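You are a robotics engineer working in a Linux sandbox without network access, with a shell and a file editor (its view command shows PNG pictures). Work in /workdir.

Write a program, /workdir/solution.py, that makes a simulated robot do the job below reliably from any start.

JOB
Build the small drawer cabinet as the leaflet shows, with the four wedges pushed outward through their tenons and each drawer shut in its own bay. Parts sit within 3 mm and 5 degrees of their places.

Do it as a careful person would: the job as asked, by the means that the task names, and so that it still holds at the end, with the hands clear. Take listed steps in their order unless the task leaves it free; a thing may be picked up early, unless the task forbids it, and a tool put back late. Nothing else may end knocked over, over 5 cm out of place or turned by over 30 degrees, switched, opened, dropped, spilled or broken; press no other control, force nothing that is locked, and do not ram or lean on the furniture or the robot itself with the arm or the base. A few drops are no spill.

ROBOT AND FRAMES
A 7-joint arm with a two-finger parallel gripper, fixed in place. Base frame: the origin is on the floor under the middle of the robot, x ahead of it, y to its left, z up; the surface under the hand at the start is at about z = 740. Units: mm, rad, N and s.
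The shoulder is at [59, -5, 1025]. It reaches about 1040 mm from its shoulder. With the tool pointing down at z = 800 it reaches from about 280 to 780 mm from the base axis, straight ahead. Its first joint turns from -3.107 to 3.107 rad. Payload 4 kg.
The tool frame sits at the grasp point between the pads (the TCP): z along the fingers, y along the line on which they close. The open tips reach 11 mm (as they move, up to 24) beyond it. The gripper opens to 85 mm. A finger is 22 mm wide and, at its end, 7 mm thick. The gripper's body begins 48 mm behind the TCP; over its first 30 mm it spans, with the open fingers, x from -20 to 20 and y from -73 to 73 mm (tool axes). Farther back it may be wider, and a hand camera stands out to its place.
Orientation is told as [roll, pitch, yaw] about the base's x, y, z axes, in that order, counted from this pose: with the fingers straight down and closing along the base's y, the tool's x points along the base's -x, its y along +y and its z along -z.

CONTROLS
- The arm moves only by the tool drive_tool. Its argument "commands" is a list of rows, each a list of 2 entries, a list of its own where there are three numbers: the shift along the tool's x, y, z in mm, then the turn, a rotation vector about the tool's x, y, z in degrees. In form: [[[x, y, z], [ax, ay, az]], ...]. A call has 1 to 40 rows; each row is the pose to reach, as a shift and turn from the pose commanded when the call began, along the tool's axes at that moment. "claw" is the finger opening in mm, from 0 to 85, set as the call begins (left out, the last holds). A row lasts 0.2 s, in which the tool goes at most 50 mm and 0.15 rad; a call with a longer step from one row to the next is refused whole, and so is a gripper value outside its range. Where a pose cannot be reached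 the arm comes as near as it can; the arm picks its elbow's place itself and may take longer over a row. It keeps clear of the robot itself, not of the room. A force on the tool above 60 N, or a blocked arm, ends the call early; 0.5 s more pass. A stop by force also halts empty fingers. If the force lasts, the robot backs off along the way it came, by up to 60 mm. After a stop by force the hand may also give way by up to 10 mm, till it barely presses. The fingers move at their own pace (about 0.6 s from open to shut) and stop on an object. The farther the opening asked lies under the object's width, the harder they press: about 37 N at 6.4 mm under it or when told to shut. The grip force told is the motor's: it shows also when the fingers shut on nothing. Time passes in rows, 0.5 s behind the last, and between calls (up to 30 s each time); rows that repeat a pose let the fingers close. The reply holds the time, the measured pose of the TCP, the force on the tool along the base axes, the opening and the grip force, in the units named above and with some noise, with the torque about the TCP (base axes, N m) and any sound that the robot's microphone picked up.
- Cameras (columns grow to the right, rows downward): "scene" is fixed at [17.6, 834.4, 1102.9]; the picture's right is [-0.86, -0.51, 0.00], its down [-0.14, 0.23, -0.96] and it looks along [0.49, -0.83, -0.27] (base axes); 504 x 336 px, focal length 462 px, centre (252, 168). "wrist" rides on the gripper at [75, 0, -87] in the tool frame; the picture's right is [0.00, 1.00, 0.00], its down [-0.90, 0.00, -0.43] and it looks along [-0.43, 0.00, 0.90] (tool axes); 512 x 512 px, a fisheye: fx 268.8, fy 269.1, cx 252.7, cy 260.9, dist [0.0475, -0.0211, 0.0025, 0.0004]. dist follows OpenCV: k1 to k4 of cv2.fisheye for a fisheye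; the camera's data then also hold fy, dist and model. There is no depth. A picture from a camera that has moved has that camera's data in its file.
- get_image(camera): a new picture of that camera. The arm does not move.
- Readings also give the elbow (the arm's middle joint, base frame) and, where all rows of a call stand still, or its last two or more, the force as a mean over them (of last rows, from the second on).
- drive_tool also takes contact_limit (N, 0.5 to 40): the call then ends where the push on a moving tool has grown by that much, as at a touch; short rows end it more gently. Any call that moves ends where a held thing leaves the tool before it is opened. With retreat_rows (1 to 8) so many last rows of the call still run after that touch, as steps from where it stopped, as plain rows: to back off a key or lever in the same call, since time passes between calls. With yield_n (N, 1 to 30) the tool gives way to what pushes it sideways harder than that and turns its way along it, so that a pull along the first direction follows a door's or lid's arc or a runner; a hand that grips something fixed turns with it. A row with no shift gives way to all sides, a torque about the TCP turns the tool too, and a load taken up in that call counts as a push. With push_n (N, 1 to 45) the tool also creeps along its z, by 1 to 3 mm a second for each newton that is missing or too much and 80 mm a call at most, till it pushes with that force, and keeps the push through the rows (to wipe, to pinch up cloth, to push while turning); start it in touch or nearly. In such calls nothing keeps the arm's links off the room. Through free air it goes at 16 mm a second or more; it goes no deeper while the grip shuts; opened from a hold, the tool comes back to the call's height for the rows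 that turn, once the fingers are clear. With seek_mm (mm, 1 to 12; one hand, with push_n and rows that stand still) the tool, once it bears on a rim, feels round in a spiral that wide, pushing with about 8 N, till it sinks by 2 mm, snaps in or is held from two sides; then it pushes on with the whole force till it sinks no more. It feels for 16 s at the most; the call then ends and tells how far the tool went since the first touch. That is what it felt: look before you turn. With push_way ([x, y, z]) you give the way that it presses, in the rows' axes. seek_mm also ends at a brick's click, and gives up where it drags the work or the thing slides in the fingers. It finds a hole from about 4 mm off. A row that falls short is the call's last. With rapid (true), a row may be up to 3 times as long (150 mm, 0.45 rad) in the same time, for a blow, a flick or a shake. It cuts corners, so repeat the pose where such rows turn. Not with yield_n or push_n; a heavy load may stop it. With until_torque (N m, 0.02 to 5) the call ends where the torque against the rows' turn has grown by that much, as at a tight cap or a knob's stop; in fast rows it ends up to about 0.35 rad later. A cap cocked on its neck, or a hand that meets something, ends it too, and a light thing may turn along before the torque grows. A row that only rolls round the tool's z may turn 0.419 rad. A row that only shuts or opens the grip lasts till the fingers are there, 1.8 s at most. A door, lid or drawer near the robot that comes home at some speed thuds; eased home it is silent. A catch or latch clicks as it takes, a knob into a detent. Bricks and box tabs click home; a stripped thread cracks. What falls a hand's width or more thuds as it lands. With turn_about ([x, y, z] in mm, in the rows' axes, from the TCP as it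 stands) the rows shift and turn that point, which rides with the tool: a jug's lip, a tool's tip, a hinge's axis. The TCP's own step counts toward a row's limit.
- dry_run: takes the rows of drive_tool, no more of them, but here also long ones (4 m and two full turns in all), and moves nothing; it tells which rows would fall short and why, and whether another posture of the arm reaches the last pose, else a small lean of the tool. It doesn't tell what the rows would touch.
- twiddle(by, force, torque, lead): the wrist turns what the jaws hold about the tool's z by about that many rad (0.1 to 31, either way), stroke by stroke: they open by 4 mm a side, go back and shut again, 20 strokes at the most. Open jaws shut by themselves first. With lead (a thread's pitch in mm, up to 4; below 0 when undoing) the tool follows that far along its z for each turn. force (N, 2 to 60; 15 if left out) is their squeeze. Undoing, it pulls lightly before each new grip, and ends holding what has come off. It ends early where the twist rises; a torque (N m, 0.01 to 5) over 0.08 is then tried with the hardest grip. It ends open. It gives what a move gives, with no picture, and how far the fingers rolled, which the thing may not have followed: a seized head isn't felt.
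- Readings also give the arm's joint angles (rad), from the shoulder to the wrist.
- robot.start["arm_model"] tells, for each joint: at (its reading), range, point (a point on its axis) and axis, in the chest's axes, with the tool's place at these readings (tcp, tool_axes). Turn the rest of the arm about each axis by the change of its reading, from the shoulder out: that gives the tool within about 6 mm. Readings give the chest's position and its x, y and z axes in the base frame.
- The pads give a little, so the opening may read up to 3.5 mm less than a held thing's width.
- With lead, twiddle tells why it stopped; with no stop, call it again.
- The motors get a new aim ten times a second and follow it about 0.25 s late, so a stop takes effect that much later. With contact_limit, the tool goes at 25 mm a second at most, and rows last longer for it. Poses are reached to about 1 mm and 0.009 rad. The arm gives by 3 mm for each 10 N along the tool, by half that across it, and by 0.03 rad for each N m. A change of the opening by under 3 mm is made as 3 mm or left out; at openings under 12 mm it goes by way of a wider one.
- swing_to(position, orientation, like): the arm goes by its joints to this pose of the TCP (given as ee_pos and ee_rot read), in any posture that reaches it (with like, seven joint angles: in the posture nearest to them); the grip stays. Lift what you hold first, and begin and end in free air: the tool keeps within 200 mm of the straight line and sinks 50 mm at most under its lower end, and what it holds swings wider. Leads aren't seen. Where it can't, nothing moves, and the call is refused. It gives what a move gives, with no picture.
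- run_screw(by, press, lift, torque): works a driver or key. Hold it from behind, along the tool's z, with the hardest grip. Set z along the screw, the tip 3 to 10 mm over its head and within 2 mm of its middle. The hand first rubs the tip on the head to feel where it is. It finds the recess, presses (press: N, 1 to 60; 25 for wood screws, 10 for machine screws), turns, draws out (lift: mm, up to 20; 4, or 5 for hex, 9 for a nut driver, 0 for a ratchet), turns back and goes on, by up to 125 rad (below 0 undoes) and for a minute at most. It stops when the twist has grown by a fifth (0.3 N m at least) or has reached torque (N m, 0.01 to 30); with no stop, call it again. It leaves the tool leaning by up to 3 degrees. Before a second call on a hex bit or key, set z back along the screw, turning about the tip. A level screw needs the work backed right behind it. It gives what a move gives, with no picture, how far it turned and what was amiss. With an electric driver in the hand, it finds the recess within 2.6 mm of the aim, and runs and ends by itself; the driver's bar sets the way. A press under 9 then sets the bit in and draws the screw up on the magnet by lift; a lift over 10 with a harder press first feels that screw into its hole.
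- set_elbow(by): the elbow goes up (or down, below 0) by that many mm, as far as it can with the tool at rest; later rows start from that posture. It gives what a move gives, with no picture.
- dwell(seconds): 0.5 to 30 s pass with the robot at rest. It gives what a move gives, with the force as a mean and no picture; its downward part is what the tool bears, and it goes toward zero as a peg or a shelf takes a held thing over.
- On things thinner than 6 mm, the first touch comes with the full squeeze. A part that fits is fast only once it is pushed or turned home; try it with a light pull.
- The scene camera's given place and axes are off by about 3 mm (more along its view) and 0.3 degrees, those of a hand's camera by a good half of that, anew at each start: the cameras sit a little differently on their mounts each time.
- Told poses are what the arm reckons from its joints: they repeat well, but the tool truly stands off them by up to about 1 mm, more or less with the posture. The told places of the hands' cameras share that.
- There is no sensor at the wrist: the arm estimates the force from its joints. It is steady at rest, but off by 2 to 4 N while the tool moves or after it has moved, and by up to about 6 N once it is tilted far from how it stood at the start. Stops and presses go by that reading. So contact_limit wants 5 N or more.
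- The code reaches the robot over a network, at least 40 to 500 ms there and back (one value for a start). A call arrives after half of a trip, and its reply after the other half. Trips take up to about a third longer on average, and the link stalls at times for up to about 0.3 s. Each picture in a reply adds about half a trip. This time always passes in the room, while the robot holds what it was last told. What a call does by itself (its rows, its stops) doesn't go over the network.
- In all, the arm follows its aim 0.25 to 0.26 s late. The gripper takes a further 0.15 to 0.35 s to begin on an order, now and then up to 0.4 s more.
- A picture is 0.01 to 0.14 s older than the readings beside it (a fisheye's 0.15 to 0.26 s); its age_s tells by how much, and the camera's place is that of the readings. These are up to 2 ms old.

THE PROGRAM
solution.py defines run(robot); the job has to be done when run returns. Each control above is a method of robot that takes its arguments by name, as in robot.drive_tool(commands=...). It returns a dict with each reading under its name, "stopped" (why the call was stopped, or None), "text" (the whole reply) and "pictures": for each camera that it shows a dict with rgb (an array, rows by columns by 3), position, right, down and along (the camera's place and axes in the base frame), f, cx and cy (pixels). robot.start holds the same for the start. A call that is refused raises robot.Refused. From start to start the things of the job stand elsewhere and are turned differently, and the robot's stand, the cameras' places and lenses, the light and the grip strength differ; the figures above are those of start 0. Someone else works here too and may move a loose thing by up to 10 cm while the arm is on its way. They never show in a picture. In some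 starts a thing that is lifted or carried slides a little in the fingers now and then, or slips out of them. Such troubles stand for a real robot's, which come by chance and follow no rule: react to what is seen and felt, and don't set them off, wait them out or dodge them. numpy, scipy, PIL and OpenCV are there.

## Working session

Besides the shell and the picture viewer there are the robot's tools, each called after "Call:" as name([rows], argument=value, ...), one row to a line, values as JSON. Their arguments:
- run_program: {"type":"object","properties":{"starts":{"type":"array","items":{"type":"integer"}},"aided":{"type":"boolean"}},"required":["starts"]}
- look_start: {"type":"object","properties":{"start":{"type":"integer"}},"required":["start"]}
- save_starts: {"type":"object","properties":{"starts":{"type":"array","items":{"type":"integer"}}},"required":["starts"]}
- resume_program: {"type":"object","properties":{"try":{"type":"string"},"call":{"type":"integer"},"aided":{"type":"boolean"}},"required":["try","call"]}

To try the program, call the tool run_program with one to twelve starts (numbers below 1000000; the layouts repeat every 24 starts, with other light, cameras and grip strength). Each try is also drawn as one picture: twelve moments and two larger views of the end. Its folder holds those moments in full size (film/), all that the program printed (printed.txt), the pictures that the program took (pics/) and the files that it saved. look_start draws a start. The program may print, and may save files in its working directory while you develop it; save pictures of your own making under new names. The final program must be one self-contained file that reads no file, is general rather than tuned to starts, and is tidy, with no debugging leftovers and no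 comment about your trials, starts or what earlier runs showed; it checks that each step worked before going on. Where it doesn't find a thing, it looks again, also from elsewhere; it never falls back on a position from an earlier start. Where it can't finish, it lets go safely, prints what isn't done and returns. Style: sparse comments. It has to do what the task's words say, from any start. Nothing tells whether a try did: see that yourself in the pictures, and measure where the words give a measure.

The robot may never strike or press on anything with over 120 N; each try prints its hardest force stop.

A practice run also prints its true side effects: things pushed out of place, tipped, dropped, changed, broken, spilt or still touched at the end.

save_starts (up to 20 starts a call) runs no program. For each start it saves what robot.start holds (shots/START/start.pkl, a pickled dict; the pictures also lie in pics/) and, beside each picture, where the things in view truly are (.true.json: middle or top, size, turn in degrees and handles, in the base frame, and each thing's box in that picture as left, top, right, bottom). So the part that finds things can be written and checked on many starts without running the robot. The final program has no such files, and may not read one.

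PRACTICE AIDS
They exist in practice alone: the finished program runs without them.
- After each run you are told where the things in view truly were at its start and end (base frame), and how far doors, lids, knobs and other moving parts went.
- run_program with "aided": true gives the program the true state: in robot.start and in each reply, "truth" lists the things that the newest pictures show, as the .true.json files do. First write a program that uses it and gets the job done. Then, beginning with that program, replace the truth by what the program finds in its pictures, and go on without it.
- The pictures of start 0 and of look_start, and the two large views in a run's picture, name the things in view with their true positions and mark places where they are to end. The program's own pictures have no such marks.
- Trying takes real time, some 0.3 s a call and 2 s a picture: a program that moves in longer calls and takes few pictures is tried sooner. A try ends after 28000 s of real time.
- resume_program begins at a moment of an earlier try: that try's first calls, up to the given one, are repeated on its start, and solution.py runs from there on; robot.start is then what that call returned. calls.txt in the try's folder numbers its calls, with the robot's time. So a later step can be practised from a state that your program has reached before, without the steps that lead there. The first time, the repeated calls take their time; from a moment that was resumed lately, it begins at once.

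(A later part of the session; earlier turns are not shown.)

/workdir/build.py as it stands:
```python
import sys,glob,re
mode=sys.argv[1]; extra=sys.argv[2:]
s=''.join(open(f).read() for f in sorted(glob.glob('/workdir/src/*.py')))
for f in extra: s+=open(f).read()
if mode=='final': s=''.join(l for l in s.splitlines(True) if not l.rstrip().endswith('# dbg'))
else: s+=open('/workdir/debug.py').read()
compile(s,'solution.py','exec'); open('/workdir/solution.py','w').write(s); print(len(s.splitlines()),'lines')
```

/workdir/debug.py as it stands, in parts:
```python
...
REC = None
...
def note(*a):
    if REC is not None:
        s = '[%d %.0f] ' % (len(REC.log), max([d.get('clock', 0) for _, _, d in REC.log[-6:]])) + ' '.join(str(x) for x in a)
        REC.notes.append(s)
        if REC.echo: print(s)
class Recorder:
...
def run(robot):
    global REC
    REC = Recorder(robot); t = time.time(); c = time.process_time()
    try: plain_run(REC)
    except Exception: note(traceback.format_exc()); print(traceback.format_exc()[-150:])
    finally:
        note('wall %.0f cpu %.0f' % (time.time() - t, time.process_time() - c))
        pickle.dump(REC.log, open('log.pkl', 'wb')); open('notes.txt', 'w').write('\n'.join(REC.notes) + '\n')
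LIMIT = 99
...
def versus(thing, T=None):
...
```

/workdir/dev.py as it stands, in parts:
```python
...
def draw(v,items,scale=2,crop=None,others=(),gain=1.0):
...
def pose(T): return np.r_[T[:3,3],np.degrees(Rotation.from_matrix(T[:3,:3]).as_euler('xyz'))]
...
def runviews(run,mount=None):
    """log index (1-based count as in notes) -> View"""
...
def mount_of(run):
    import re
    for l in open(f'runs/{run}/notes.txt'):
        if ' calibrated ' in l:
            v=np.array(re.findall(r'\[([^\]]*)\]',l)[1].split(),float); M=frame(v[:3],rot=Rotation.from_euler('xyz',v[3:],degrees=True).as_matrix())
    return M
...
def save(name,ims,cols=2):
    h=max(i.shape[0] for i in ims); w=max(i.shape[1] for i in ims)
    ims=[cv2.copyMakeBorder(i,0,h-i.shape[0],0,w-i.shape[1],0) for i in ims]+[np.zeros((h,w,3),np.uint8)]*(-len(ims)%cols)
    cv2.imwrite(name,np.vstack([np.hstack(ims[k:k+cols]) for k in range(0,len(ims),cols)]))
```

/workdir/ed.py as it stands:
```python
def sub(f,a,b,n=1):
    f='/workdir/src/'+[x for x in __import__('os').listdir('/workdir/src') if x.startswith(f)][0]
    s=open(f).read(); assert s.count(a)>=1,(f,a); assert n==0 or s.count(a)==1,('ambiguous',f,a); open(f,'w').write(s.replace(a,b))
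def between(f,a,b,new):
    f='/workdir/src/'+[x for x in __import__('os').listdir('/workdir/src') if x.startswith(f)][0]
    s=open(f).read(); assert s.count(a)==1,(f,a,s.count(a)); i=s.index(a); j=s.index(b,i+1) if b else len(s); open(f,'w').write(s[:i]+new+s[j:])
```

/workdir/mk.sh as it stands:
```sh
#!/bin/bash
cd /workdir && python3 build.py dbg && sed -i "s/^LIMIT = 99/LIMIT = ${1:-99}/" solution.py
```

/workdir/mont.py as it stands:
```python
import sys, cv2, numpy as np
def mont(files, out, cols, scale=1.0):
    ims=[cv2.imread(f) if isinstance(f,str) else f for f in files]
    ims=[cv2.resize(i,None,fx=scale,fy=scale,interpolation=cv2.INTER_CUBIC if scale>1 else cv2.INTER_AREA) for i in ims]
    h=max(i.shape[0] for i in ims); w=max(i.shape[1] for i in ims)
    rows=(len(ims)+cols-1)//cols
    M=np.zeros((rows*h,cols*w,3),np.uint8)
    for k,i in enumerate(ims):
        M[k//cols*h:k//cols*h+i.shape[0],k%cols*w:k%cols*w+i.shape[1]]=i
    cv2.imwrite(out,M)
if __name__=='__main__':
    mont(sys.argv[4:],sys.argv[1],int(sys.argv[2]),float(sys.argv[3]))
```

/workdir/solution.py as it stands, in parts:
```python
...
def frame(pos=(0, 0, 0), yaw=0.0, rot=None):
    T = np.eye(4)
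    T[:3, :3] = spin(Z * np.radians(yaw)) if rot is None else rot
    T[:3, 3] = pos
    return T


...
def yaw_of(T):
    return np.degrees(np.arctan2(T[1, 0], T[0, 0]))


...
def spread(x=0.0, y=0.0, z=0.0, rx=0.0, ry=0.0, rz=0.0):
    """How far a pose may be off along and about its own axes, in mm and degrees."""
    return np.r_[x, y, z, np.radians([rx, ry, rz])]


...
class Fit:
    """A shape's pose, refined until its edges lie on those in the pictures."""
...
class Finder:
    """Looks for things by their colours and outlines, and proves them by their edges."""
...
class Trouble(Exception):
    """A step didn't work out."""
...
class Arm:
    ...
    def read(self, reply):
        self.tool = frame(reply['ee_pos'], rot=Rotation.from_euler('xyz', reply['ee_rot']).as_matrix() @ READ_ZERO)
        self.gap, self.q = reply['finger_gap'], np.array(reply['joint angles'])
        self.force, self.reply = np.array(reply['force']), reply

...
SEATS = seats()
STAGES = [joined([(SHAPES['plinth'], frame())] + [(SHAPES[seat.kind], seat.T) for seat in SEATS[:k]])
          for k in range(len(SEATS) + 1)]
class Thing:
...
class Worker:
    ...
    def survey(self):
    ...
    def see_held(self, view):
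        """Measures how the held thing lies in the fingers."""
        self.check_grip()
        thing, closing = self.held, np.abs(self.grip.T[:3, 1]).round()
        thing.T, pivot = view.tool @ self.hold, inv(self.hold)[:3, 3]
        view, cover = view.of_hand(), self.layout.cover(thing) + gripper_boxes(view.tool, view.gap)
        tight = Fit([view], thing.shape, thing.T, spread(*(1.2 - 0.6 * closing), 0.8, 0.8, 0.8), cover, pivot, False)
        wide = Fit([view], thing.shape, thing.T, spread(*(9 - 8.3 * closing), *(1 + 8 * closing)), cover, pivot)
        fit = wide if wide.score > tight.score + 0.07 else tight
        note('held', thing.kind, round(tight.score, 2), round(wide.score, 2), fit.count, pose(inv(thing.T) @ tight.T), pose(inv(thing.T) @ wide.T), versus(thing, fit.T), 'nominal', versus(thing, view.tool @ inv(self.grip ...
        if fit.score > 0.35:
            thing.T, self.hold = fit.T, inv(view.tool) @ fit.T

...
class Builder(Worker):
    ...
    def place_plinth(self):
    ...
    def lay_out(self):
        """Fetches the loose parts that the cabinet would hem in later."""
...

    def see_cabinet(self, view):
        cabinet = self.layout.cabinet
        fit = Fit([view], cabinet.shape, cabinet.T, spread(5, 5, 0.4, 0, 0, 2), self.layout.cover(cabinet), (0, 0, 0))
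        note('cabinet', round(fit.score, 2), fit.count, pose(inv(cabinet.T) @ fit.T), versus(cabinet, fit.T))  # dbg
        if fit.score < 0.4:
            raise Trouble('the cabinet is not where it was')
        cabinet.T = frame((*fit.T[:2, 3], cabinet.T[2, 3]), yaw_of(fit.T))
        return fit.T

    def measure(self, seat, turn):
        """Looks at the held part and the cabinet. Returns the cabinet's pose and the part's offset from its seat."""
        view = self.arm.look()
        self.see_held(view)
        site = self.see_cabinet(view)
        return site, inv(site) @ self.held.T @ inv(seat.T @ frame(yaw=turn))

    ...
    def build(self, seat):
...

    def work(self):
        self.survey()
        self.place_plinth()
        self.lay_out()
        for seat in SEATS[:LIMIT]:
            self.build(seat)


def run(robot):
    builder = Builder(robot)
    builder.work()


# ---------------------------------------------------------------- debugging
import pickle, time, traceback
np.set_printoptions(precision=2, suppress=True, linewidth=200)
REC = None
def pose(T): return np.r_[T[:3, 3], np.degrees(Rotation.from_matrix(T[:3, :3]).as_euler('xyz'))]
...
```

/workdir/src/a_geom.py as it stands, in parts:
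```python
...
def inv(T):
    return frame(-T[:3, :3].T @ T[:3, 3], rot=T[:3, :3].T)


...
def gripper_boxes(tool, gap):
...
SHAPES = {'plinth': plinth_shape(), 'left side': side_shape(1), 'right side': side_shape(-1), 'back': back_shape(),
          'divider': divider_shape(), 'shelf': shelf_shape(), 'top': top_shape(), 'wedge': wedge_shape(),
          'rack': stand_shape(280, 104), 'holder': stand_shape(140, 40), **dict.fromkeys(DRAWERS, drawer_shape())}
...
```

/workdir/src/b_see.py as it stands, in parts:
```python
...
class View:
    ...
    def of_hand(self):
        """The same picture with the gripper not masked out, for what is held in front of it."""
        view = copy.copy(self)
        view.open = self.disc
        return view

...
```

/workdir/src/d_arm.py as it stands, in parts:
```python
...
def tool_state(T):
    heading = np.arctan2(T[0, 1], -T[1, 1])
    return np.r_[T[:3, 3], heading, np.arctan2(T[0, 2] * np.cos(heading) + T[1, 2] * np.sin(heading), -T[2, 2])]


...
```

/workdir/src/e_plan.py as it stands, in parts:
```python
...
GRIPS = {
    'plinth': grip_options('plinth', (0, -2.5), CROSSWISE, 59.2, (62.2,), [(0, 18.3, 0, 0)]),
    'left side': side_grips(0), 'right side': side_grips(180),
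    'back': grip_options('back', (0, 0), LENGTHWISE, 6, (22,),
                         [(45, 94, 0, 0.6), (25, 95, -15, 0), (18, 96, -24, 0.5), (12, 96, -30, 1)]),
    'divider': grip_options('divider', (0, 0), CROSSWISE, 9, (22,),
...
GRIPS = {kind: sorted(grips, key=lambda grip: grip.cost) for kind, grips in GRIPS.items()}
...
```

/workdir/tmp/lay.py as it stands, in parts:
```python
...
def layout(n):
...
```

```bash
cd /workdir && cat > nt.sh <<'E'
#!/bin/bash
# nt.sh run from to
awk -v a=${2:-0} -v b=${3:-9999} '{n=substr($1,2)+0} /^\[/{on=(n>=a&&n<=b)} on' /workdir/runs/$1/notes.txt | sed -E 's/ +/ /g; s/\[ /[/g; s/ \]/]/g; s/stopped in row ([0-9]+): the force on the tool changed by as much as was asked; the commanded pose now lies on the row.s line, as far along as the tool got/touch row \1/; s/([0-9])\. /\1 /g; s/ tilt / t/g' | grep -v '^ *~\|^ *File\|^ *\^' | cut -c1-${W:-220}
E
chmod +x nt.sh; ./nt.sh 014_start6 25
```

```text
[26 65] follow right side 0.55 266 [0.81 -0.45 -0 -0.24 0.1 -0.04] err [-0.5 0.1 -0.1] -0 t0
[26 65] == right side [0 0 172.43 3.14 0.] 80 0
[28 68] follow right side 0.64 231 [-0.4 -0.25 0.1 0.06 0.19 0.33] err [-0.8 -0.1 -0.] 0 t0
[30 73] gripped right side gap 66.1 off [-0.3 0.46 0.21 0.11 -0.12 0.] F [0.6 0.1 0.9]
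[33 81] held right side 0.8 0.8 277 [0.78 0.12 0.95 0.04 -0.12 -0.1] [0.74 0.1 1.18 0.04 -0.13 -0.11] err [-0.3 -0.2 -0.3] -0 t0 nominal err [-0.6 -0 -1.4] -0 t0
[33 81] cabinet 0.87 258 [0.01 -0.16 0.11 0 0 -0.02] err [-0.8 0.4 -0.5] -0 t0
[35 83] held right side 0.79 0.79 277 [-0.02 0.02 0.12 0.01 -0.01 -0.06] [-0.02 0.03 0.15 0.01 -0.01 -0.07] err [-0.1 0.1 0.3] 0 t0 nominal err [-0.4 0.2 -1.] 0 t0
[35 83] cabinet 0.85 242 [-0.19 0.22 0.07 0 0 -0.01] err [-0.8 0.7 -0.5] -0 t0
[36 85] ready right side [-0.46 0.02 0.21 -0.05 -0.13 -0.05] F [2 0.6 -0.6]
[37 87] pushed True F [0.1 -1.2 2.1] [0.22, -0.09, -0.1] None None
[38 87] held right side 0.8 0.8 273 [0.13 -0.03 0.11 -0.01 -0.05 -0.] [0.12 -0.05 0.16 -0.02 -0.06 -0.] err [-0.4 0.6 -0.2] 0 t0 nominal err [-0.6 0.7 -1.6] 0 t0
[38 87] cabinet 0.84 220 [0.32 -0.16 0.06 0 0 0.] err [-0.7 0.4 -0.6] -0 t0
[38 87] short 0.8 [-0.58 0.26 0.82] [-0.14 -0.18 0.1] err [-0.4 0.6 -0.2] 0 t0
[41 91] cabinet 0.85 272 [-0.28 -0.1 0.09 0 0 0.] err [-1 0.5 -0.5] -0 t0
[41 91] seated right side 0.77 267 [-0.7 0.2 0.97 -0.17 0.25 0.11] err [-0.2 0.3 0.9] 0 t0
[43 95] follow left side 0.77 160 [0.34 -0.09 0.03 -0.07 0.3 -0.06] err [0.1 0.7 -0.1] -0 t0
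[43 95] follow blue drawer 0.74 218 [0.67 0.54 0 0 0 0.47] err [-1.4 0.1 -0.6] -1 t0
[43 95] == left side [0 0 172.43 0 0.] 80 0
[45 102] follow left side 0.73 267 [0.31 0.84 0 0.23 -0.32 0.05] err [0.4 1.2 -0.1] -0 t0
[47 106] gripped left side gap 66.1 off [-0.46 0.33 -0.45 0.13 -0.14 -0.2] F [1.1 -1.4 0.1]
[50 113] held left side 0.74 0.74 279 [0.83 -0.65 0.93 -0.24 -0.29 -0.21] [0.9 -0.7 1.14 -0.26 -0.29 -0.22] err [0 0.2 -0.5] -0 t0 nominal err [-0.4 0.9 -1.] 0 t0
[50 113] cabinet 0.78 291 [0.06 0.69 0.22 0 0 0.08] err [-0.5 1 -0.4] 0 t0
[52 115] held left side 0.73 0.73 277 [-0.05 0.02 0.12 0.01 0.05 -0.01] [-0.05 0.03 0.16 0.02 0.06 -0.02] err [0.5 0.5 0.] -0 t0 nominal err [-0 1.3 -0.6] 0 t0
[52 115] cabinet 0.83 258 [0.15 0.01 0 0 0 -0.02] err [-0.4 0.9 -0.6] 0 t0
[53 117] ready left side [-0.15 -0.2 -0.07 -0.34 0.07 0.28] F [1.8 -1.7 -1.3]
[54 119] pushed True F [0.9 -2.2 4.1] [0.21, 0.02, 0.05] None None
[55 119] held left side 0.75 0.75 273 [0.21 0.08 -0 0.03 -0.05 0.] [0.21 0.07 -0.01 0.03 -0.05 -0.01] err [-0.4 1 -0.3] -0 t0 nominal err [-1.1 1.8 -0.9] 0 t0
[55 119] cabinet 0.8 237 [-0.23 -0.14 0.04 0 0 -0.01] err [-0.6 0.9 -0.6] 0 t0
[55 119] short 0.8 [-0.11 -0.05 0.76] [-0.26 -0.12 -0.18] err [-0.4 1 -0.3] -0 t0
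[58 123] cabinet 0.76 311 [0.28 -0.2 0.1 0 0 0.04] err [-0.5 0.6 -0.5] 0 t0
[58 123] seated left side 0.73 267 [-0.06 0.3 0.34 0.19 -0.07 -0.18] err [-0.5 0.2 0.3] -0 t0
[60 126] follow back 0.49 68 [0.63 -0.1 -0.03 0.04 0.05 -0.05] err [-0.5 -0.6 -1.1] -0 t0
[60 126] follow wedge 0.58 67 [-1.1 -1.88 0 0 0 1.1] err [0 0.4 -0.6] -0 t0
[60 126] == back [-29.26 0 121.46 3.14 -0.26] 22 0
[62 132] follow back 0.82 50 [0.43 0.05 0.01 -0.12 0.05 -0.04] err [0 -0.8 -1.1] -0 t0
[62 132] follow wedge 0.6 67 [1.25 -0.5 0 0 0 -0.55] err [0.1 1 -0.6] 0 t0
[64 139] gripped back gap 6.1 off [-0.08 0.18 0.52 0.08 -0 0.21] F [2.3 -0.4 -1.9]
[67 144] held back 0.82 0.83 84 [-0 0.13 -0.47 0.1 0.13 -0.05] [-0.12 0.14 -1.09 0.11 0.27 -0.06] err [-0 -0.1 -1.2] 0 t0 nominal err [-0 -0.1 -1.3] 0 t0
[67 144] cabinet 0.68 454 [-0.22 -0.64 0 0 0 -0.16] err [-1.1 0.2 -0.6] -0 t0
[69 146] held back 0.79 0.78 84 [0.07 -0.24 -0.23 -0.08 0.02 -0.05] [0.05 -0.28 -0.72 -0.08 0.05 -0.07] err [-0.1 0.1 -1.8] 0 t0 nominal err [-0.1 0.3 -1.6] 0 t0
[69 146] cabinet 0.66 431 [0.18 0.09 0.13 0 0 -0.05] err [-0.9 0.2 -0.5] -0 t0
[70 148] ready back [0.11 0.46 -0.31 -0.08 0.37 -0.21] F [3.1 -0.6 -1.]
[71 155] pushed True F [2 1 1.3] [0.22, 0.05, -0.12] None None
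[72 155] held back 0.59 0.65 26 [0.06 -0.17 0.04 -0.07 -0.03 -0.18] [2.87 -0.19 1.9 -0.1 -1.37 -0.15] err [-0.3 0.2 -1.7] -0 t0 nominal err [-0.2 0.4 -1.5] 0 t0
[72 155] cabinet 0.6 174 [-0.2 -0.06 0.21 0 0 0.12] err [-1.1 0.2 -0.4] -0 t0
[72 155] short -0.8 [-0.14 0.04 -0.77] [0.13 0.21 -0.09] err [-0.3 0.2 -1.7] -0 t0
[74 159] stop None off 11.8 0.3 [1.7 -1.9 -0.8] [0.34 0.8 -0.72 1.26 0.79 1.32 1.34]
[75 159] cabinet 0.66 423 [0.13 0.11 0.07 0 0 -0.12] err [-0.9 0.3 -0.5] -0 t0
[75 159] seated back 0.51 51 [0.34 0.08 -1.94 0.14 -0.25 0.09] err [-0.2 0.3 -3.] -0 t0
[77 163] follow divider 0.73 102 [0.04 0.27 -0.05 0 -0.26 0.17] err [-1.1 0.8 -1.2] 0 t0
[77 163] follow yellow drawer 0.64 218 [0.85 -0.21 0 0 0 0.29] 
[77 163] follow wedge 0.55 67 [-1.53 0.31 0 0 0 1.36] err [-1.4 0.8 -0.6] 2 t0
[77 163] follow wedge 0.62 67 [1.59 -1.98 0 0 0 2.42] err [0.1 -0.3 -0.6] 0 t0
[77 163] == bottom divider [-0 -24.98 44.53 1.57 0.58] 22 0
[79 168] follow divider 0.88 54 [0.06 -0.73 -0.01 0.03 0 0.01] err [-1.6 0.2 -1.2] 0 t0
[79 168] follow wedge 0.61 67 [-0.22 -0.48 0 0 0 -0.61] err [-1.5 0.3 -0.6] 1 t0
[79 168] follow wedge 0.62 67 [1.2 2.73 0 0 0 -0.64] err [-2.9 0.9 -0.6] -1 t0
[81 172] gripped divider gap 8.7 off [1 0.36 1.08 0.03 0.09 0.16] F [1.6 -1.7 -0.6]
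[84 181] held divider 0.42 0.6 54 [-0.18 -0.06 -0.69 -0.14 -0.03 -0.02] [-0.29 2.63 -9.65 -1.26 -0.05 0.02] err [1.2 2.1 -10.5] -0 t0 nominal err [0.4 0.5 -1.3] -0 t0
[84 181] cabinet 0.59 300 [0.16 -0.13 0.52 0 0 0.18] err [-0.9 0 -0.1] 0 t0
[86 182] held divider 0.56 0.58 54 [-0.08 0.04 -0.03 0.02 0.01 -0.04] [-0.06 1.8 -1.34 2.1 0 0.05] err [1.7 2.4 -10.2] 0 t1 nominal err [0.8 0.6 -0.9] 0 t1
[86 182] cabinet 0.57 282 [0.24 0.13 0.58 0 0 -0.04] err [-0.6 0 -0.] 0 t0
[87 184] ready bottom divider [0.26 -0.07 0.35 0.12 -0.15 0.1] F [3.9 -1.7 -2.6]
[88 186] pushed True F [1.7 -1.9 -0.8] [0.15, 0.22, 0.27] None None
[89 186] held divider 0.57 0.56 53 [0.03 0.08 -0 0.03 0 -0.1] [0.06 1.83 -1.31 2.03 -0 -0.07] err [1.6 2.3 -10.5] -0 t1 nominal err [0.7 0.5 -1.3] 0 t1
[89 186] cabinet 0.58 285 [0.12 -0.1 0.71 0 0 0.05] err [-0.6 -0.1 0.1] 0 t0
[89 186] short -2.2 [-0.81 0.18 -2.15] [-0.09 0.17 -0.08] err [1.6 2.3 -10.5] -0 t1
[92 190] cabinet 0.45 426 [-0.38 -0.16 0.42 0 0 -0.05] err [-1 -0 -0.2] 0 t0
[92 190] seated bottom divider 0.74 54 [-0.22 -1.04 -1.41 -0.13 -0.05 0.05] err [0.9 2.1 -5.1] 0 t7
[94 195] follow divider 0.89 54 [0.31 -0.49 -0.02 0.07 0.02 -0.06] err [-1.4 0.1 -1.1] -0 t0
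[94 195] == bottom divider [-0 -24.98 44.53 1.57 0.58] 22 0
[96 198] follow divider 0.92 54 [-0.11 0.02 -0.01 -0.01 -0.01 0.09] err [-1.5 0.2 -1.1] -0 t0
[96 198] follow wedge 0.6 67 [-0 0.53 0 0 0 0.83] err [-1.6 0.8 -0.6] 2 t0
[98 202] gripped divider gap 8.7 off [1.31 -0.15 1.06 -0.01 0.23 0.08] F [3.6 -0.5 -0.7]
[101 211] held divider 0.29 0.61 54 [-0.19 -0.19 -0.35 -0.07 -0.02 0.18] [-0.16 -3.52 -14.37 -3.84 -0.04 -0.15] err [-1.8 -1.5 -14.1] -0 t2 nominal err [0.5 1.1 0.1] -0 t2
[101 211] cabinet 0.51 376 [-0.44 0.21 0.56 0 0 0.11] err [-1.2 0.4 -0.] 0 t0
[103 213] held divider 0.52 0.65 54 [-0.05 -0.76 -0.02 -0.05 0.02 -0.06] [0.07 -8.73 -5.77 -2.73 -0.02 0.02] err [-6.2 -7.1 -19.8] -0 t1 nominal err [0.2 0.8 0.4] 0 t1
[103 213] cabinet 0.47 378 [0.24 0.56 0.39 0 0 -0.16] err [-0.7 0.7 -0.2] -0 t0
[104 215] ready bottom divider [-0.02 -0.02 0.01 -0.08 0.13 0.04] F [0.8 -3.7 -2.8]
[105 217] pushed True F [1.2 -1.3 -1.3] [-0.03, 0.21, 0.28] None None
[106 217] held divider 0.53 0.63 49 [-0.13 -1.02 0.19 -0.09 0.03 0.16] [-0.2 9.19 3.17 5.44 0.03 0.18] err [-1.5 -1.1 -17.2] 0 t4 nominal err [0.2 0.5 0.5] 0 t4
[106 217] cabinet 0.42 337 [-1.06 5.13 0.43 0 0 -1.64] err [-1.4 -0.6 -0.2] 1 t0
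[106 217] short 1.5 [0.42 3.33 1.61] [5.58 0.09 1.85] err [-1.5 -1.1 -17.2] 0 t4
[109 221] cabinet 0.53 528 [-0.04 1.92 0.52 0 0 -0.96] err [-0.2 0.9 -0.1] 0 t0
[109 221] seated bottom divider 0.54 54 [0.12 -1.35 -1 0 0.01 0.11] err [-1.8 -0.6 -0.6] -1 t0
[111 225] follow shelf 0.69 265 [1.24 -0.42 0 0 0 -0.] err [-0.3 -0.2 -0.1] -0 t0
[111 225] follow wedge 0.57 83 [0.5 0.39 0 0 0 1.84] err [-3.8 6.6 -0.6] -176 t0
[111 225] inspect shelf 0.69 0.35 err [-0.3 -0.2 -0.1] -0 t0
[111 225] == lower shelf [-12 -36 34.95 0 0.] 20 0
[113 228] follow shelf 0.81 153 [0.07 -0.3 0 0 0 -0.04] err [-0.5 -0.4 -0.1] -0 t0
[115 233] gripped shelf gap 5.5 off [-0.36 -0.48 0.94 -0 -0.11 0.03] F [2.2 0.4 0.2]
[118 239] held shelf 0.7 0.7 134 [0.4 -0.19 -0.06 0.03 -0.04 0.09] [0.45 -0.18 0.02 0.08 0.1 0.11] err [-0.4 -0.6 -0.8] 0 t0 nominal err [-0.8 0.1 -1.7] 0 t0
[118 239] cabinet 0.44 365 [0.59 0.69 -0.05 0 0 0.19] err [0.7 1 -0.7] 1 t0
[120 241] held shelf 0.68 0.68 134 [0.02 0.03 -0.06 0.04 -0.04 -0.01] [-0.07 0.04 -0.33 0.07 -0.45 -0.01] err [-1.3 0 -1.3] 0 t0 nominal err [-1.7 0.7 -2.2] 0 t0
[120 241] cabinet 0.39 319 [-0.41 -0.19 0.03 0 0 -0.07] err [0.3 1.1 -0.6] 0 t0
[120 241] Traceback (most recent call last):
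 try: plain_run(REC)
 builder.work()
 self.build(seat)
 self.put_in(seat, turn)
 site, _ = self.measure(seat, turn)
 site = self.see_cabinet(view)
 raise Trouble('the cabinet is not where it was')
<run_path>.Trouble: the cabinet is not where it was

[120 241] wall 358 cpu 21
```

```bash
cd /workdir && cat > tmp/t1.py <<'E'
from dev import *
run='014_start6'
V,L=runviews(run,mount_of(run)); print(list(V))
g=[g for g in GRIPS['divider'] if abs(tool_state(g.T)[4]-0.58)<0.01 and g.T[1,3]<-24][0]; print(pose(g.T))
ims=[]
for k in (84,89,101,106):
    v=V[k]; ims.append(draw(v.of_hand(),[(SHAPES['divider'],v.tool@inv(g.T))],2,crop=320,others=gripper_boxes(v.tool,v.gap),gain=1.3))
save('tmp/o.png',ims,2)
E
./r tmp/t1.py
```

```text
[5, 7, 9, 11, 13, 15, 17, 19, 21, 24, 26, 28, 33, 35, 38, 41, 43, 45, 50, 52, 55, 58, 60, 62, 67, 69, 72, 75, 77, 79, 84, 86, 89, 92, 94, 96, 101, 103, 106, 109, 111, 113, 118, 120]
[ -0.   -24.98  44.53 180.   -33.    90.  ]
```

View /workdir/tmp/o.png

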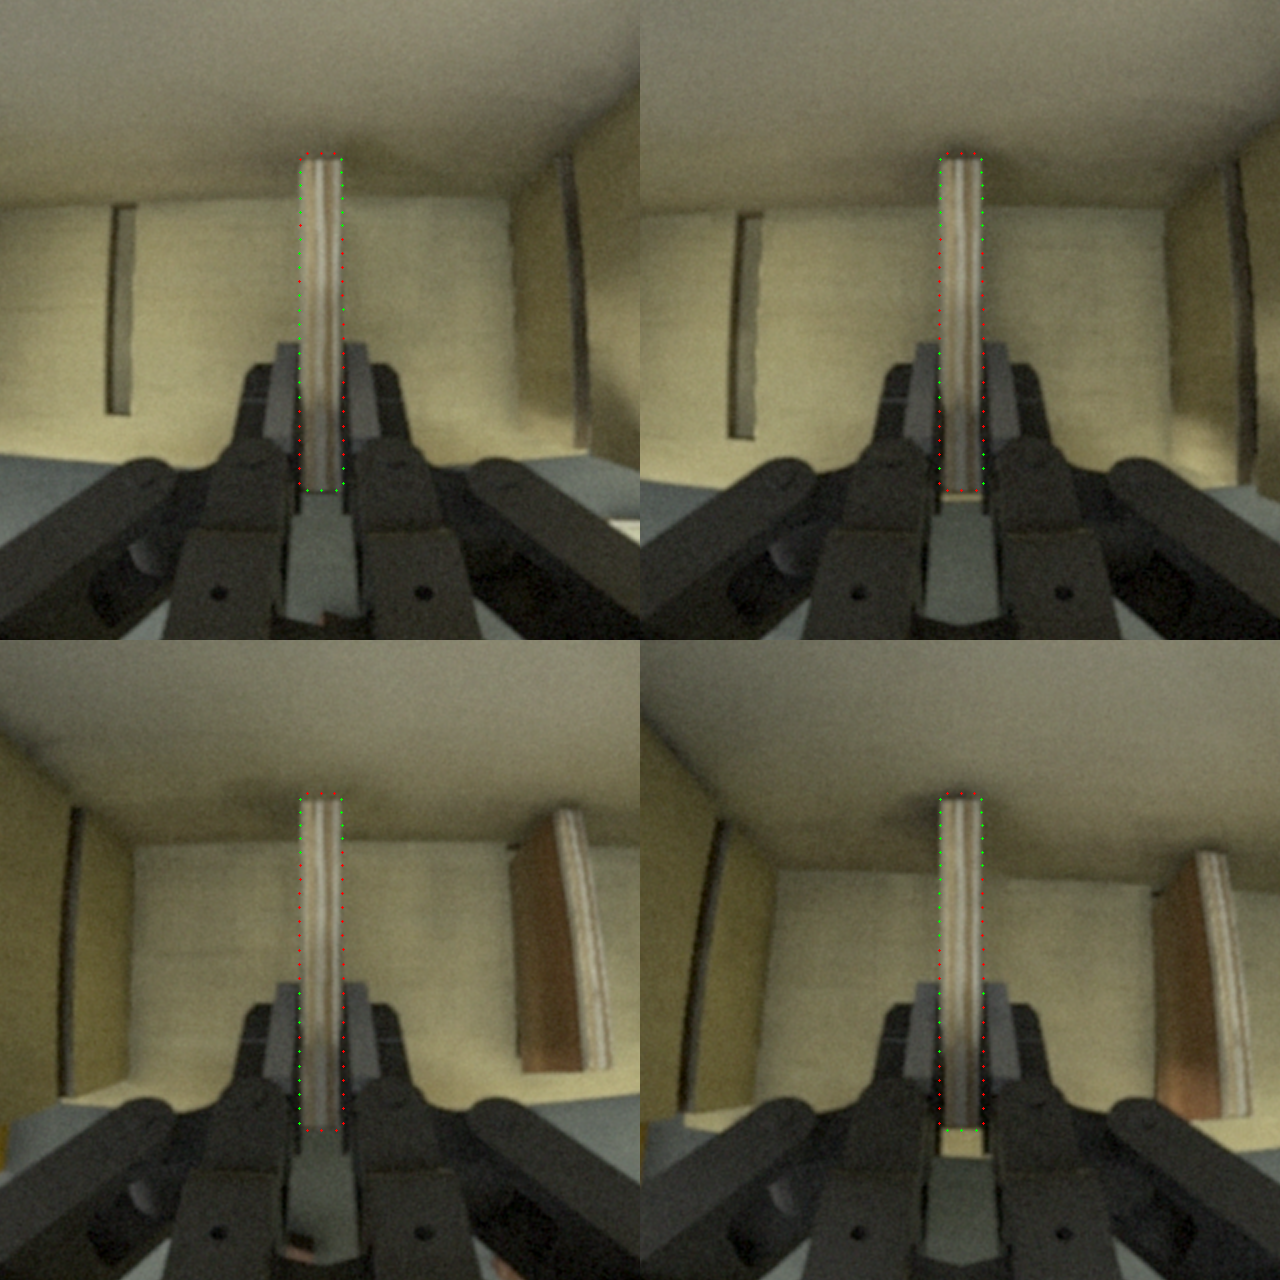

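```bash
cd /workdir && python3 - <<'E'
from ed import *
sub('f',"fit = wide if wide.score > tight.score + 0.07 else tight","fit = tight")
between('g','    def see_cabinet','    def measure','''    def see_cabinet(self, view):
        cabinet = self.layout.cabinet
        cover = self.layout.cover(cabinet)
        fit = Fit([view], cabinet.shape, cabinet.T, spread(0.8, 0.8, 0.3, 0, 0, 0.3), cover, (0, 0, 0), False)
        wide = Fit([view], cabinet.shape, cabinet.T, spread(7, 7, 0.3, 0, 0, 3), cover, (0, 0, 0))
        note('cabinet', round(fit.score, 2), round(wide.score, 2), fit.count, pose(inv(cabinet.T) @ fit.T)[[0, 1, 2, 5]], pose(inv(cabinet.T) @ wide.T)[[0, 1, 5]], versus(cabinet, fit.T))  # dbg
        fit = wide if wide.score > fit.score + 0.06 else fit
        if fit.score < 0.3:
            raise Trouble('the cabinet is not where it was')
        cabinet.T = frame((*fit.T[:2, 3], cabinet.T[2, 3]), yaw_of(fit.T))
        return fit.T

''')
between('g','    def work(self):',None,'''    def work(self):
        if resumed(self): return self.assemble()  # dbg
        self.survey()
        self.place_plinth()
        self.lay_out()
        self.assemble()

    def assemble(self):
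        while self.done < len(SEATS):
            if checkpoint(self): break  # dbg
            self.build(SEATS[self.done])


def run(robot):
    builder = Builder(robot)
    builder.work()
''')
E
cat >> debug.py <<'E'
STATE = None
def checkpoint(b):
    L = b.layout
    plain = {k: v for k, v in vars(b).items() if k not in ('arm', 'chain', 'layout', 'finder', 'held', 'hold', 'grip')}
    state = dict(start={k: v for k, v in REC.start.items() if k not in ('pictures', 'truth')} if STATE is None else STATE['start'], aim=b.arm.aim, mount=b.arm.mount, hand_eye=b.arm.hand_eye, finder=vars(b.finder),
                 room=L.room, walls=L.walls, furniture=L.furniture, things=[(t is L.cabinet, {k: v for k, v in vars(t).items() if k != 'shape'}) for t in L.things], plain=plain,
                 q=b.arm.q, gap=b.arm.gap, tool=b.arm.tool)
    calls = sum('refused' not in d for _, _, d in REC.log) - 1
    pickle.dump(state, open('state_%02d.pkl' % b.done, 'wb')); note('CHECKPOINT', b.done, 'calls', calls)
    return b.done >= LIMIT
def restore(b, s):
    b.arm.aim, b.arm.hand_eye, b.arm.q, b.arm.gap, b.arm.tool = s['aim'], s['hand_eye'], s['q'], s['gap'], s['tool']; b.arm.mount[:] = s['mount']
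    b.finder = Finder.__new__(Finder); vars(b.finder).update(s['finder']); vars(b).update(s['plain'])
    L = b.layout; L.room, L.walls, L.furniture, L.things = s['room'], s['walls'], s['furniture'], []
    for is_cabinet, d in s['things']:
        t = Thing(d['kind'], d['T']); vars(t).update(d); L.things.append(t)
        if is_cabinet: L.cabinet, t.shape = t, STAGES[b.done]
def resumed(b):
    if STATE is None: return False
    restore(b, STATE); return True
E
python3 - <<'E'
s=open('/workdir/debug.py').read()
s=s.replace("""    REC = Recorder(robot); t""","""    REC = Recorder(robot)
    if STATE is not None: REC.start = dict(STATE['start'], pictures={'wrist': STATE['wrist']})
    t""").replace("state = dict(start=","state = dict(wrist={k: v for k, v in REC.start['pictures']['wrist'].items() if k != 'rgb'}, start=")
open('/workdir/debug.py','w').write(s)
E
cat > rs.sh <<'E'
#!/bin/bash
# rs.sh run stage [limit]: build a solution that resumes from a saved state
cd /workdir && ./mk.sh ${3:-99} && python3 - <<P
import base64
open('solution.py','a').write("import base64\nSTATE = pickle.loads(base64.b64decode(%r))\n" % base64.b64encode(open('runs/$1/state_%02d.pkl' % $2,'rb').read()))
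P
grep "CHECKPOINT $2 " runs/$1/notes.txt
E
chmod +x rs.sh; ./mk.sh; head -5 runs/014_start6/calls.txt | cut -c1-100; tail -2 runs/014_start6/calls.txt | cut -c1-100
```

```text
1674 lines
1 1.6 s drive_tool
2 8.6 s swing_to
3 10.3 s drive_tool
4 10.4 s get_image
5 13.1 s drive_tool
118 240.9 s drive_tool
119 241.0 s get_image
```

Call:
run_program(starts=[1,6,2,5], aided=true)

```text
start 1: the program ran to its end; ended at 178 s after 81 calls; force stops 0; side effects: kc back is still touched; picture: runs/015_start1/film.png
truly, at the start (base frame, mm): cabinet plinth middle [546.0, 126.0, 752.0], turned -44.0 degrees; left cabinet side middle [277.0, 464.0, 850.0], turned -45.0 degrees; right cabinet side middle [312.0, 429.0, 850.0], turned -45.0 degrees; white back panel middle [620.0, 224.0, 822.0], turned -45.0 degrees; brown divider middle [349.0, 392.0, 775.0], turned -45.0 degrees; brown divider middle [380.0, 361.0, 775.0], turned -45.0 degrees; brown divider middle [411.0, 330.0, 775.0], turned -45.0 degrees; brown divider middle [443.0, 298.0, 775.0], turned -45.0 degrees; lipped shelf middle [685.0, -150.0, 751.0], turned -40.0 degrees; lipped shelf middle [736.0, -54.0, 751.0], turned -45.0 degrees; crested top board middle [833.0, 27.0, 769.0], turned -45.0 degrees; dark wedge middle [388.0, 212.0, 748.0], turned 125.0 degrees; dark wedge middle [443.0, 83.0, 748.0], turned -60.0 degrees; dark wedge middle [479.0, 14.0, 748.0], turned 48.0 degrees; dark wedge middle [560.0, -66.0, 748.0], turned -145.0 degrees; blue drawer middle [176.0, 436.0, 760.0], turned -134.0 degrees
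truly, at the end (base frame, mm): cabinet plinth middle [547.0, 126.0, 752.0], turned -45.0 degrees; left cabinet side middle [466.0, 207.0, 851.0], turned -45.0 degrees; right cabinet side middle [629.0, 45.0, 851.0], turned -45.0 degrees; white back panel middle [581.0, 149.0, 910.0], turned -45.0 degrees; brown divider middle [349.0, 392.0, 775.0], turned -45.0 degrees; brown divider middle [380.0, 361.0, 775.0], turned -45.0 degrees; brown divider middle [411.0, 330.0, 775.0], turned -45.0 degrees; brown divider middle [443.0, 298.0, 775.0], turned -45.0 degrees; lipped shelf middle [685.0, -150.0, 751.0], turned -40.0 degrees; lipped shelf middle [736.0, -54.0, 751.0], turned -45.0 degrees; crested top board middle [833.0, 27.0, 769.0], turned -45.0 degrees; dark wedge middle [388.0, 212.0, 748.0], turned 125.0 degrees; dark wedge middle [443.0, 83.0, 748.0], turned -60.0 degrees; dark wedge middle [479.0, 14.0, 748.0], turned 48.0 degrees; dark wedge middle [560.0, -66.0, 748.0], turned -145.0 degrees; blue drawer middle [176.0, 436.0, 760.0], turned -134.0 degrees
ile "solution.py", line 1514, in see_cabinet
    raise Trouble('the cabinet is not where it was')
<run_path>.Trouble: the cabinet is not where it was

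start 6: the program ran to its end; ended at 275 s after 133 calls; force stops 0; side effects: kc divider1 is still touched; picture: runs/015_start6/film.png
truly, at the start (base frame, mm): cabinet plinth middle [551.0, 256.0, 752.0], turned -38.0 degrees; left cabinet side middle [277.0, 605.0, 850.0], turned -45.0 degrees; right cabinet side middle [313.0, 570.0, 850.0], turned -45.0 degrees; white back panel middle [620.0, 366.0, 822.0], turned -45.0 degrees; brown divider middle [349.0, 533.0, 775.0], turned -45.0 degrees; brown divider middle [380.0, 502.0, 775.0], turned -45.0 degrees; brown divider middle [412.0, 471.0, 775.0], turned -45.0 degrees; brown divider middle [443.0, 440.0, 775.0], turned -45.0 degrees; lipped shelf middle [651.0, -1.0, 751.0], turned -47.0 degrees; lipped shelf middle [784.0, 36.0, 751.0], turned -33.0 degrees; crested top board middle [890.0, 128.0, 769.0], turned 135.0 degrees; dark wedge middle [569.0, 515.0, 748.0], turned 108.0 degrees; dark wedge middle [514.0, 121.0, 748.0], turned -58.0 degrees; dark wedge middle [435.0, 210.0, 748.0], turned 128.0 degrees; blue drawer middle [155.0, 532.0, 760.0], turned -87.0 degrees; red drawer middle [286.0, 425.0, 760.0], turned -40.0 degrees
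truly, at the end (base frame, mm): cabinet plinth middle [551.0, 256.0, 752.0], turned -38.0 degrees; left cabinet side middle [468.0, 321.0, 850.0], turned -38.0 degrees; right cabinet side middle [634.0, 191.0, 850.0], turned -38.0 degrees; white back panel middle [573.0, 286.0, 840.0], turned -38.0 degrees; brown divider middle [349.0, 533.0, 775.0], turned -45.0 degrees; brown divider middle [562.0, 234.0, 864.0], turned -38.0 degrees; brown divider middle [522.0, 275.0, 781.0], turned -38.0 degrees; brown divider middle [576.0, 232.0, 781.0], turned -38.0 degrees; lipped shelf middle [548.0, 252.0, 817.0], turned -38.0 degrees; lipped shelf middle [784.0, 36.0, 751.0], turned -33.0 degrees; crested top board middle [890.0, 128.0, 769.0], turned 135.0 degrees; dark wedge middle [569.0, 515.0, 748.0], turned 108.0 degrees; dark wedge middle [514.0, 121.0, 748.0], turned -58.0 degrees; dark wedge middle [435.0, 210.0, 748.0], turned 128.0 degrees; dark wedge middle [670.0, 412.0, 748.0], turned -167.0 degrees; blue drawer middle [155.0, 532.0, 760.0], turned -87.0 degrees
^^^^
  File "solution.py", line 1188, in reach
    raise Trouble('the arm was stopped on its way')
<run_path>.Trouble: the arm was stopped on its way

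start 2: the program ran to its end; ended at 52 s after 21 calls; force stops 0; side effects: none; picture: runs/015_start2/film.png
truly, at the start (base frame, mm): cabinet plinth middle [532.0, 277.0, 752.0], turned -45.0 degrees; left cabinet side middle [277.0, 605.0, 850.0], turned -45.0 degrees; right cabinet side middle [313.0, 570.0, 850.0], turned -45.0 degrees; white back panel middle [620.0, 366.0, 822.0], turned -45.0 degrees; brown divider middle [349.0, 533.0, 775.0], turned -45.0 degrees; brown divider middle [380.0, 502.0, 775.0], turned -45.0 degrees; brown divider middle [412.0, 471.0, 775.0], turned -45.0 degrees; brown divider middle [443.0, 440.0, 775.0], turned -45.0 degrees; lipped shelf middle [711.0, -64.0, 751.0], turned 127.0 degrees; lipped shelf middle [723.0, 97.0, 751.0], turned -45.0 degrees; crested top board middle [859.0, 125.0, 769.0], turned -45.0 degrees; dark wedge middle [575.0, 348.0, 748.0], turned 139.0 degrees; dark wedge middle [614.0, 67.0, 748.0], turned -20.0 degrees; dark wedge middle [428.0, 225.0, 748.0], turned -27.0 degrees; dark wedge middle [507.0, 120.0, 748.0], turned -35.0 degrees; blue drawer middle [166.0, 554.0, 760.0], turned -148.0 degrees
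truly, at the end (base frame, mm): cabinet plinth middle [532.0, 277.0, 752.0], turned -45.0 degrees; left cabinet side middle [277.0, 605.0, 850.0], turned -45.0 degrees; right cabinet side middle [313.0, 570.0, 850.0], turned -45.0 degrees; white back panel middle [620.0, 366.0, 822.0], turned -45.0 degrees; brown divider middle [349.0, 533.0, 775.0], turned -45.0 degrees; brown divider middle [380.0, 502.0, 775.0], turned -45.0 degrees; brown divider middle [412.0, 471.0, 775.0], turned -45.0 degrees; brown divider middle [443.0, 440.0, 775.0], turned -45.0 degrees; lipped shelf middle [711.0, -64.0, 751.0], turned 127.0 degrees; lipped shelf middle [723.0, 97.0, 751.0], turned -45.0 degrees; crested top board middle [859.0, 125.0, 769.0], turned -45.0 degrees; dark wedge middle [575.0, 348.0, 748.0], turned 139.0 degrees; dark wedge middle [614.0, 67.0, 748.0], turned -20.0 degrees; dark wedge middle [428.0, 225.0, 748.0], turned -27.0 degrees; dark wedge middle [507.0, 120.0, 748.0], turned -35.0 degrees; blue drawer middle [166.0, 554.0, 760.0], turned -148.0 degrees
~^^^
  File "solution.py", line 1188, in reach
    raise Trouble('the arm was stopped on its way')
<run_path>.Trouble: the arm was stopped on its way

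start 5: the program ran to its end; ended at 164 s after 74 calls; force stops 0; side effects: none; picture: runs/015_start5/film.png
truly, at the start (base frame, mm): cabinet plinth middle [583.0, 243.0, 752.0], turned -61.0 degrees; left cabinet side middle [313.0, 570.0, 850.0], turned -45.0 degrees; right cabinet side middle [348.0, 535.0, 850.0], turned -45.0 degrees; white back panel middle [655.0, 330.0, 822.0], turned -45.0 degrees; brown divider middle [385.0, 498.0, 775.0], turned -45.0 degrees; brown divider middle [416.0, 467.0, 775.0], turned -45.0 degrees; brown divider middle [447.0, 436.0, 775.0], turned -45.0 degrees; brown divider middle [478.0, 404.0, 775.0], turned -45.0 degrees; lipped shelf middle [703.0, -20.0, 751.0], turned -45.0 degrees; lipped shelf middle [769.0, 52.0, 751.0], turned -45.0 degrees; crested top board middle [899.0, 91.0, 769.0], turned -42.0 degrees; dark wedge middle [524.0, 44.0, 748.0], turned -38.0 degrees; dark wedge middle [502.0, 123.0, 748.0], turned -68.0 degrees; dark wedge middle [430.0, 218.0, 748.0], turned -113.0 degrees; blue drawer middle [191.0, 566.0, 760.0], turned 49.0 degrees; red drawer middle [256.0, 440.0, 760.0], turned -101.0 degrees
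truly, at the end (base frame, mm): cabinet plinth middle [583.0, 243.0, 752.0], turned -61.0 degrees; left cabinet side middle [531.0, 334.0, 850.0], turned -61.0 degrees; right cabinet side middle [634.0, 151.0, 850.0], turned -61.0 degrees; white back panel middle [615.0, 261.0, 840.0], turned -61.0 degrees; brown divider middle [385.0, 498.0, 775.0], turned -45.0 degrees; brown divider middle [416.0, 467.0, 775.0], turned -45.0 degrees; brown divider middle [447.0, 436.0, 775.0], turned -45.0 degrees; brown divider middle [478.0, 404.0, 775.0], turned -45.0 degrees; lipped shelf middle [703.0, -20.0, 751.0], turned -45.0 degrees; lipped shelf middle [769.0, 52.0, 751.0], turned -45.0 degrees; crested top board middle [899.0, 91.0, 769.0], turned -42.0 degrees; dark wedge middle [730.0, 338.0, 748.0], turned 102.0 degrees; dark wedge middle [524.0, 44.0, 748.0], turned -38.0 degrees; dark wedge middle [502.0, 123.0, 748.0], turned -68.0 degrees; dark wedge middle [430.0, 218.0, 748.0], turned -113.0 degrees; blue drawer middle [191.0, 566.0, 760.0], turned 49.0 degrees
^
Refused: row 5 steps farther than a row can; nothing moved
```

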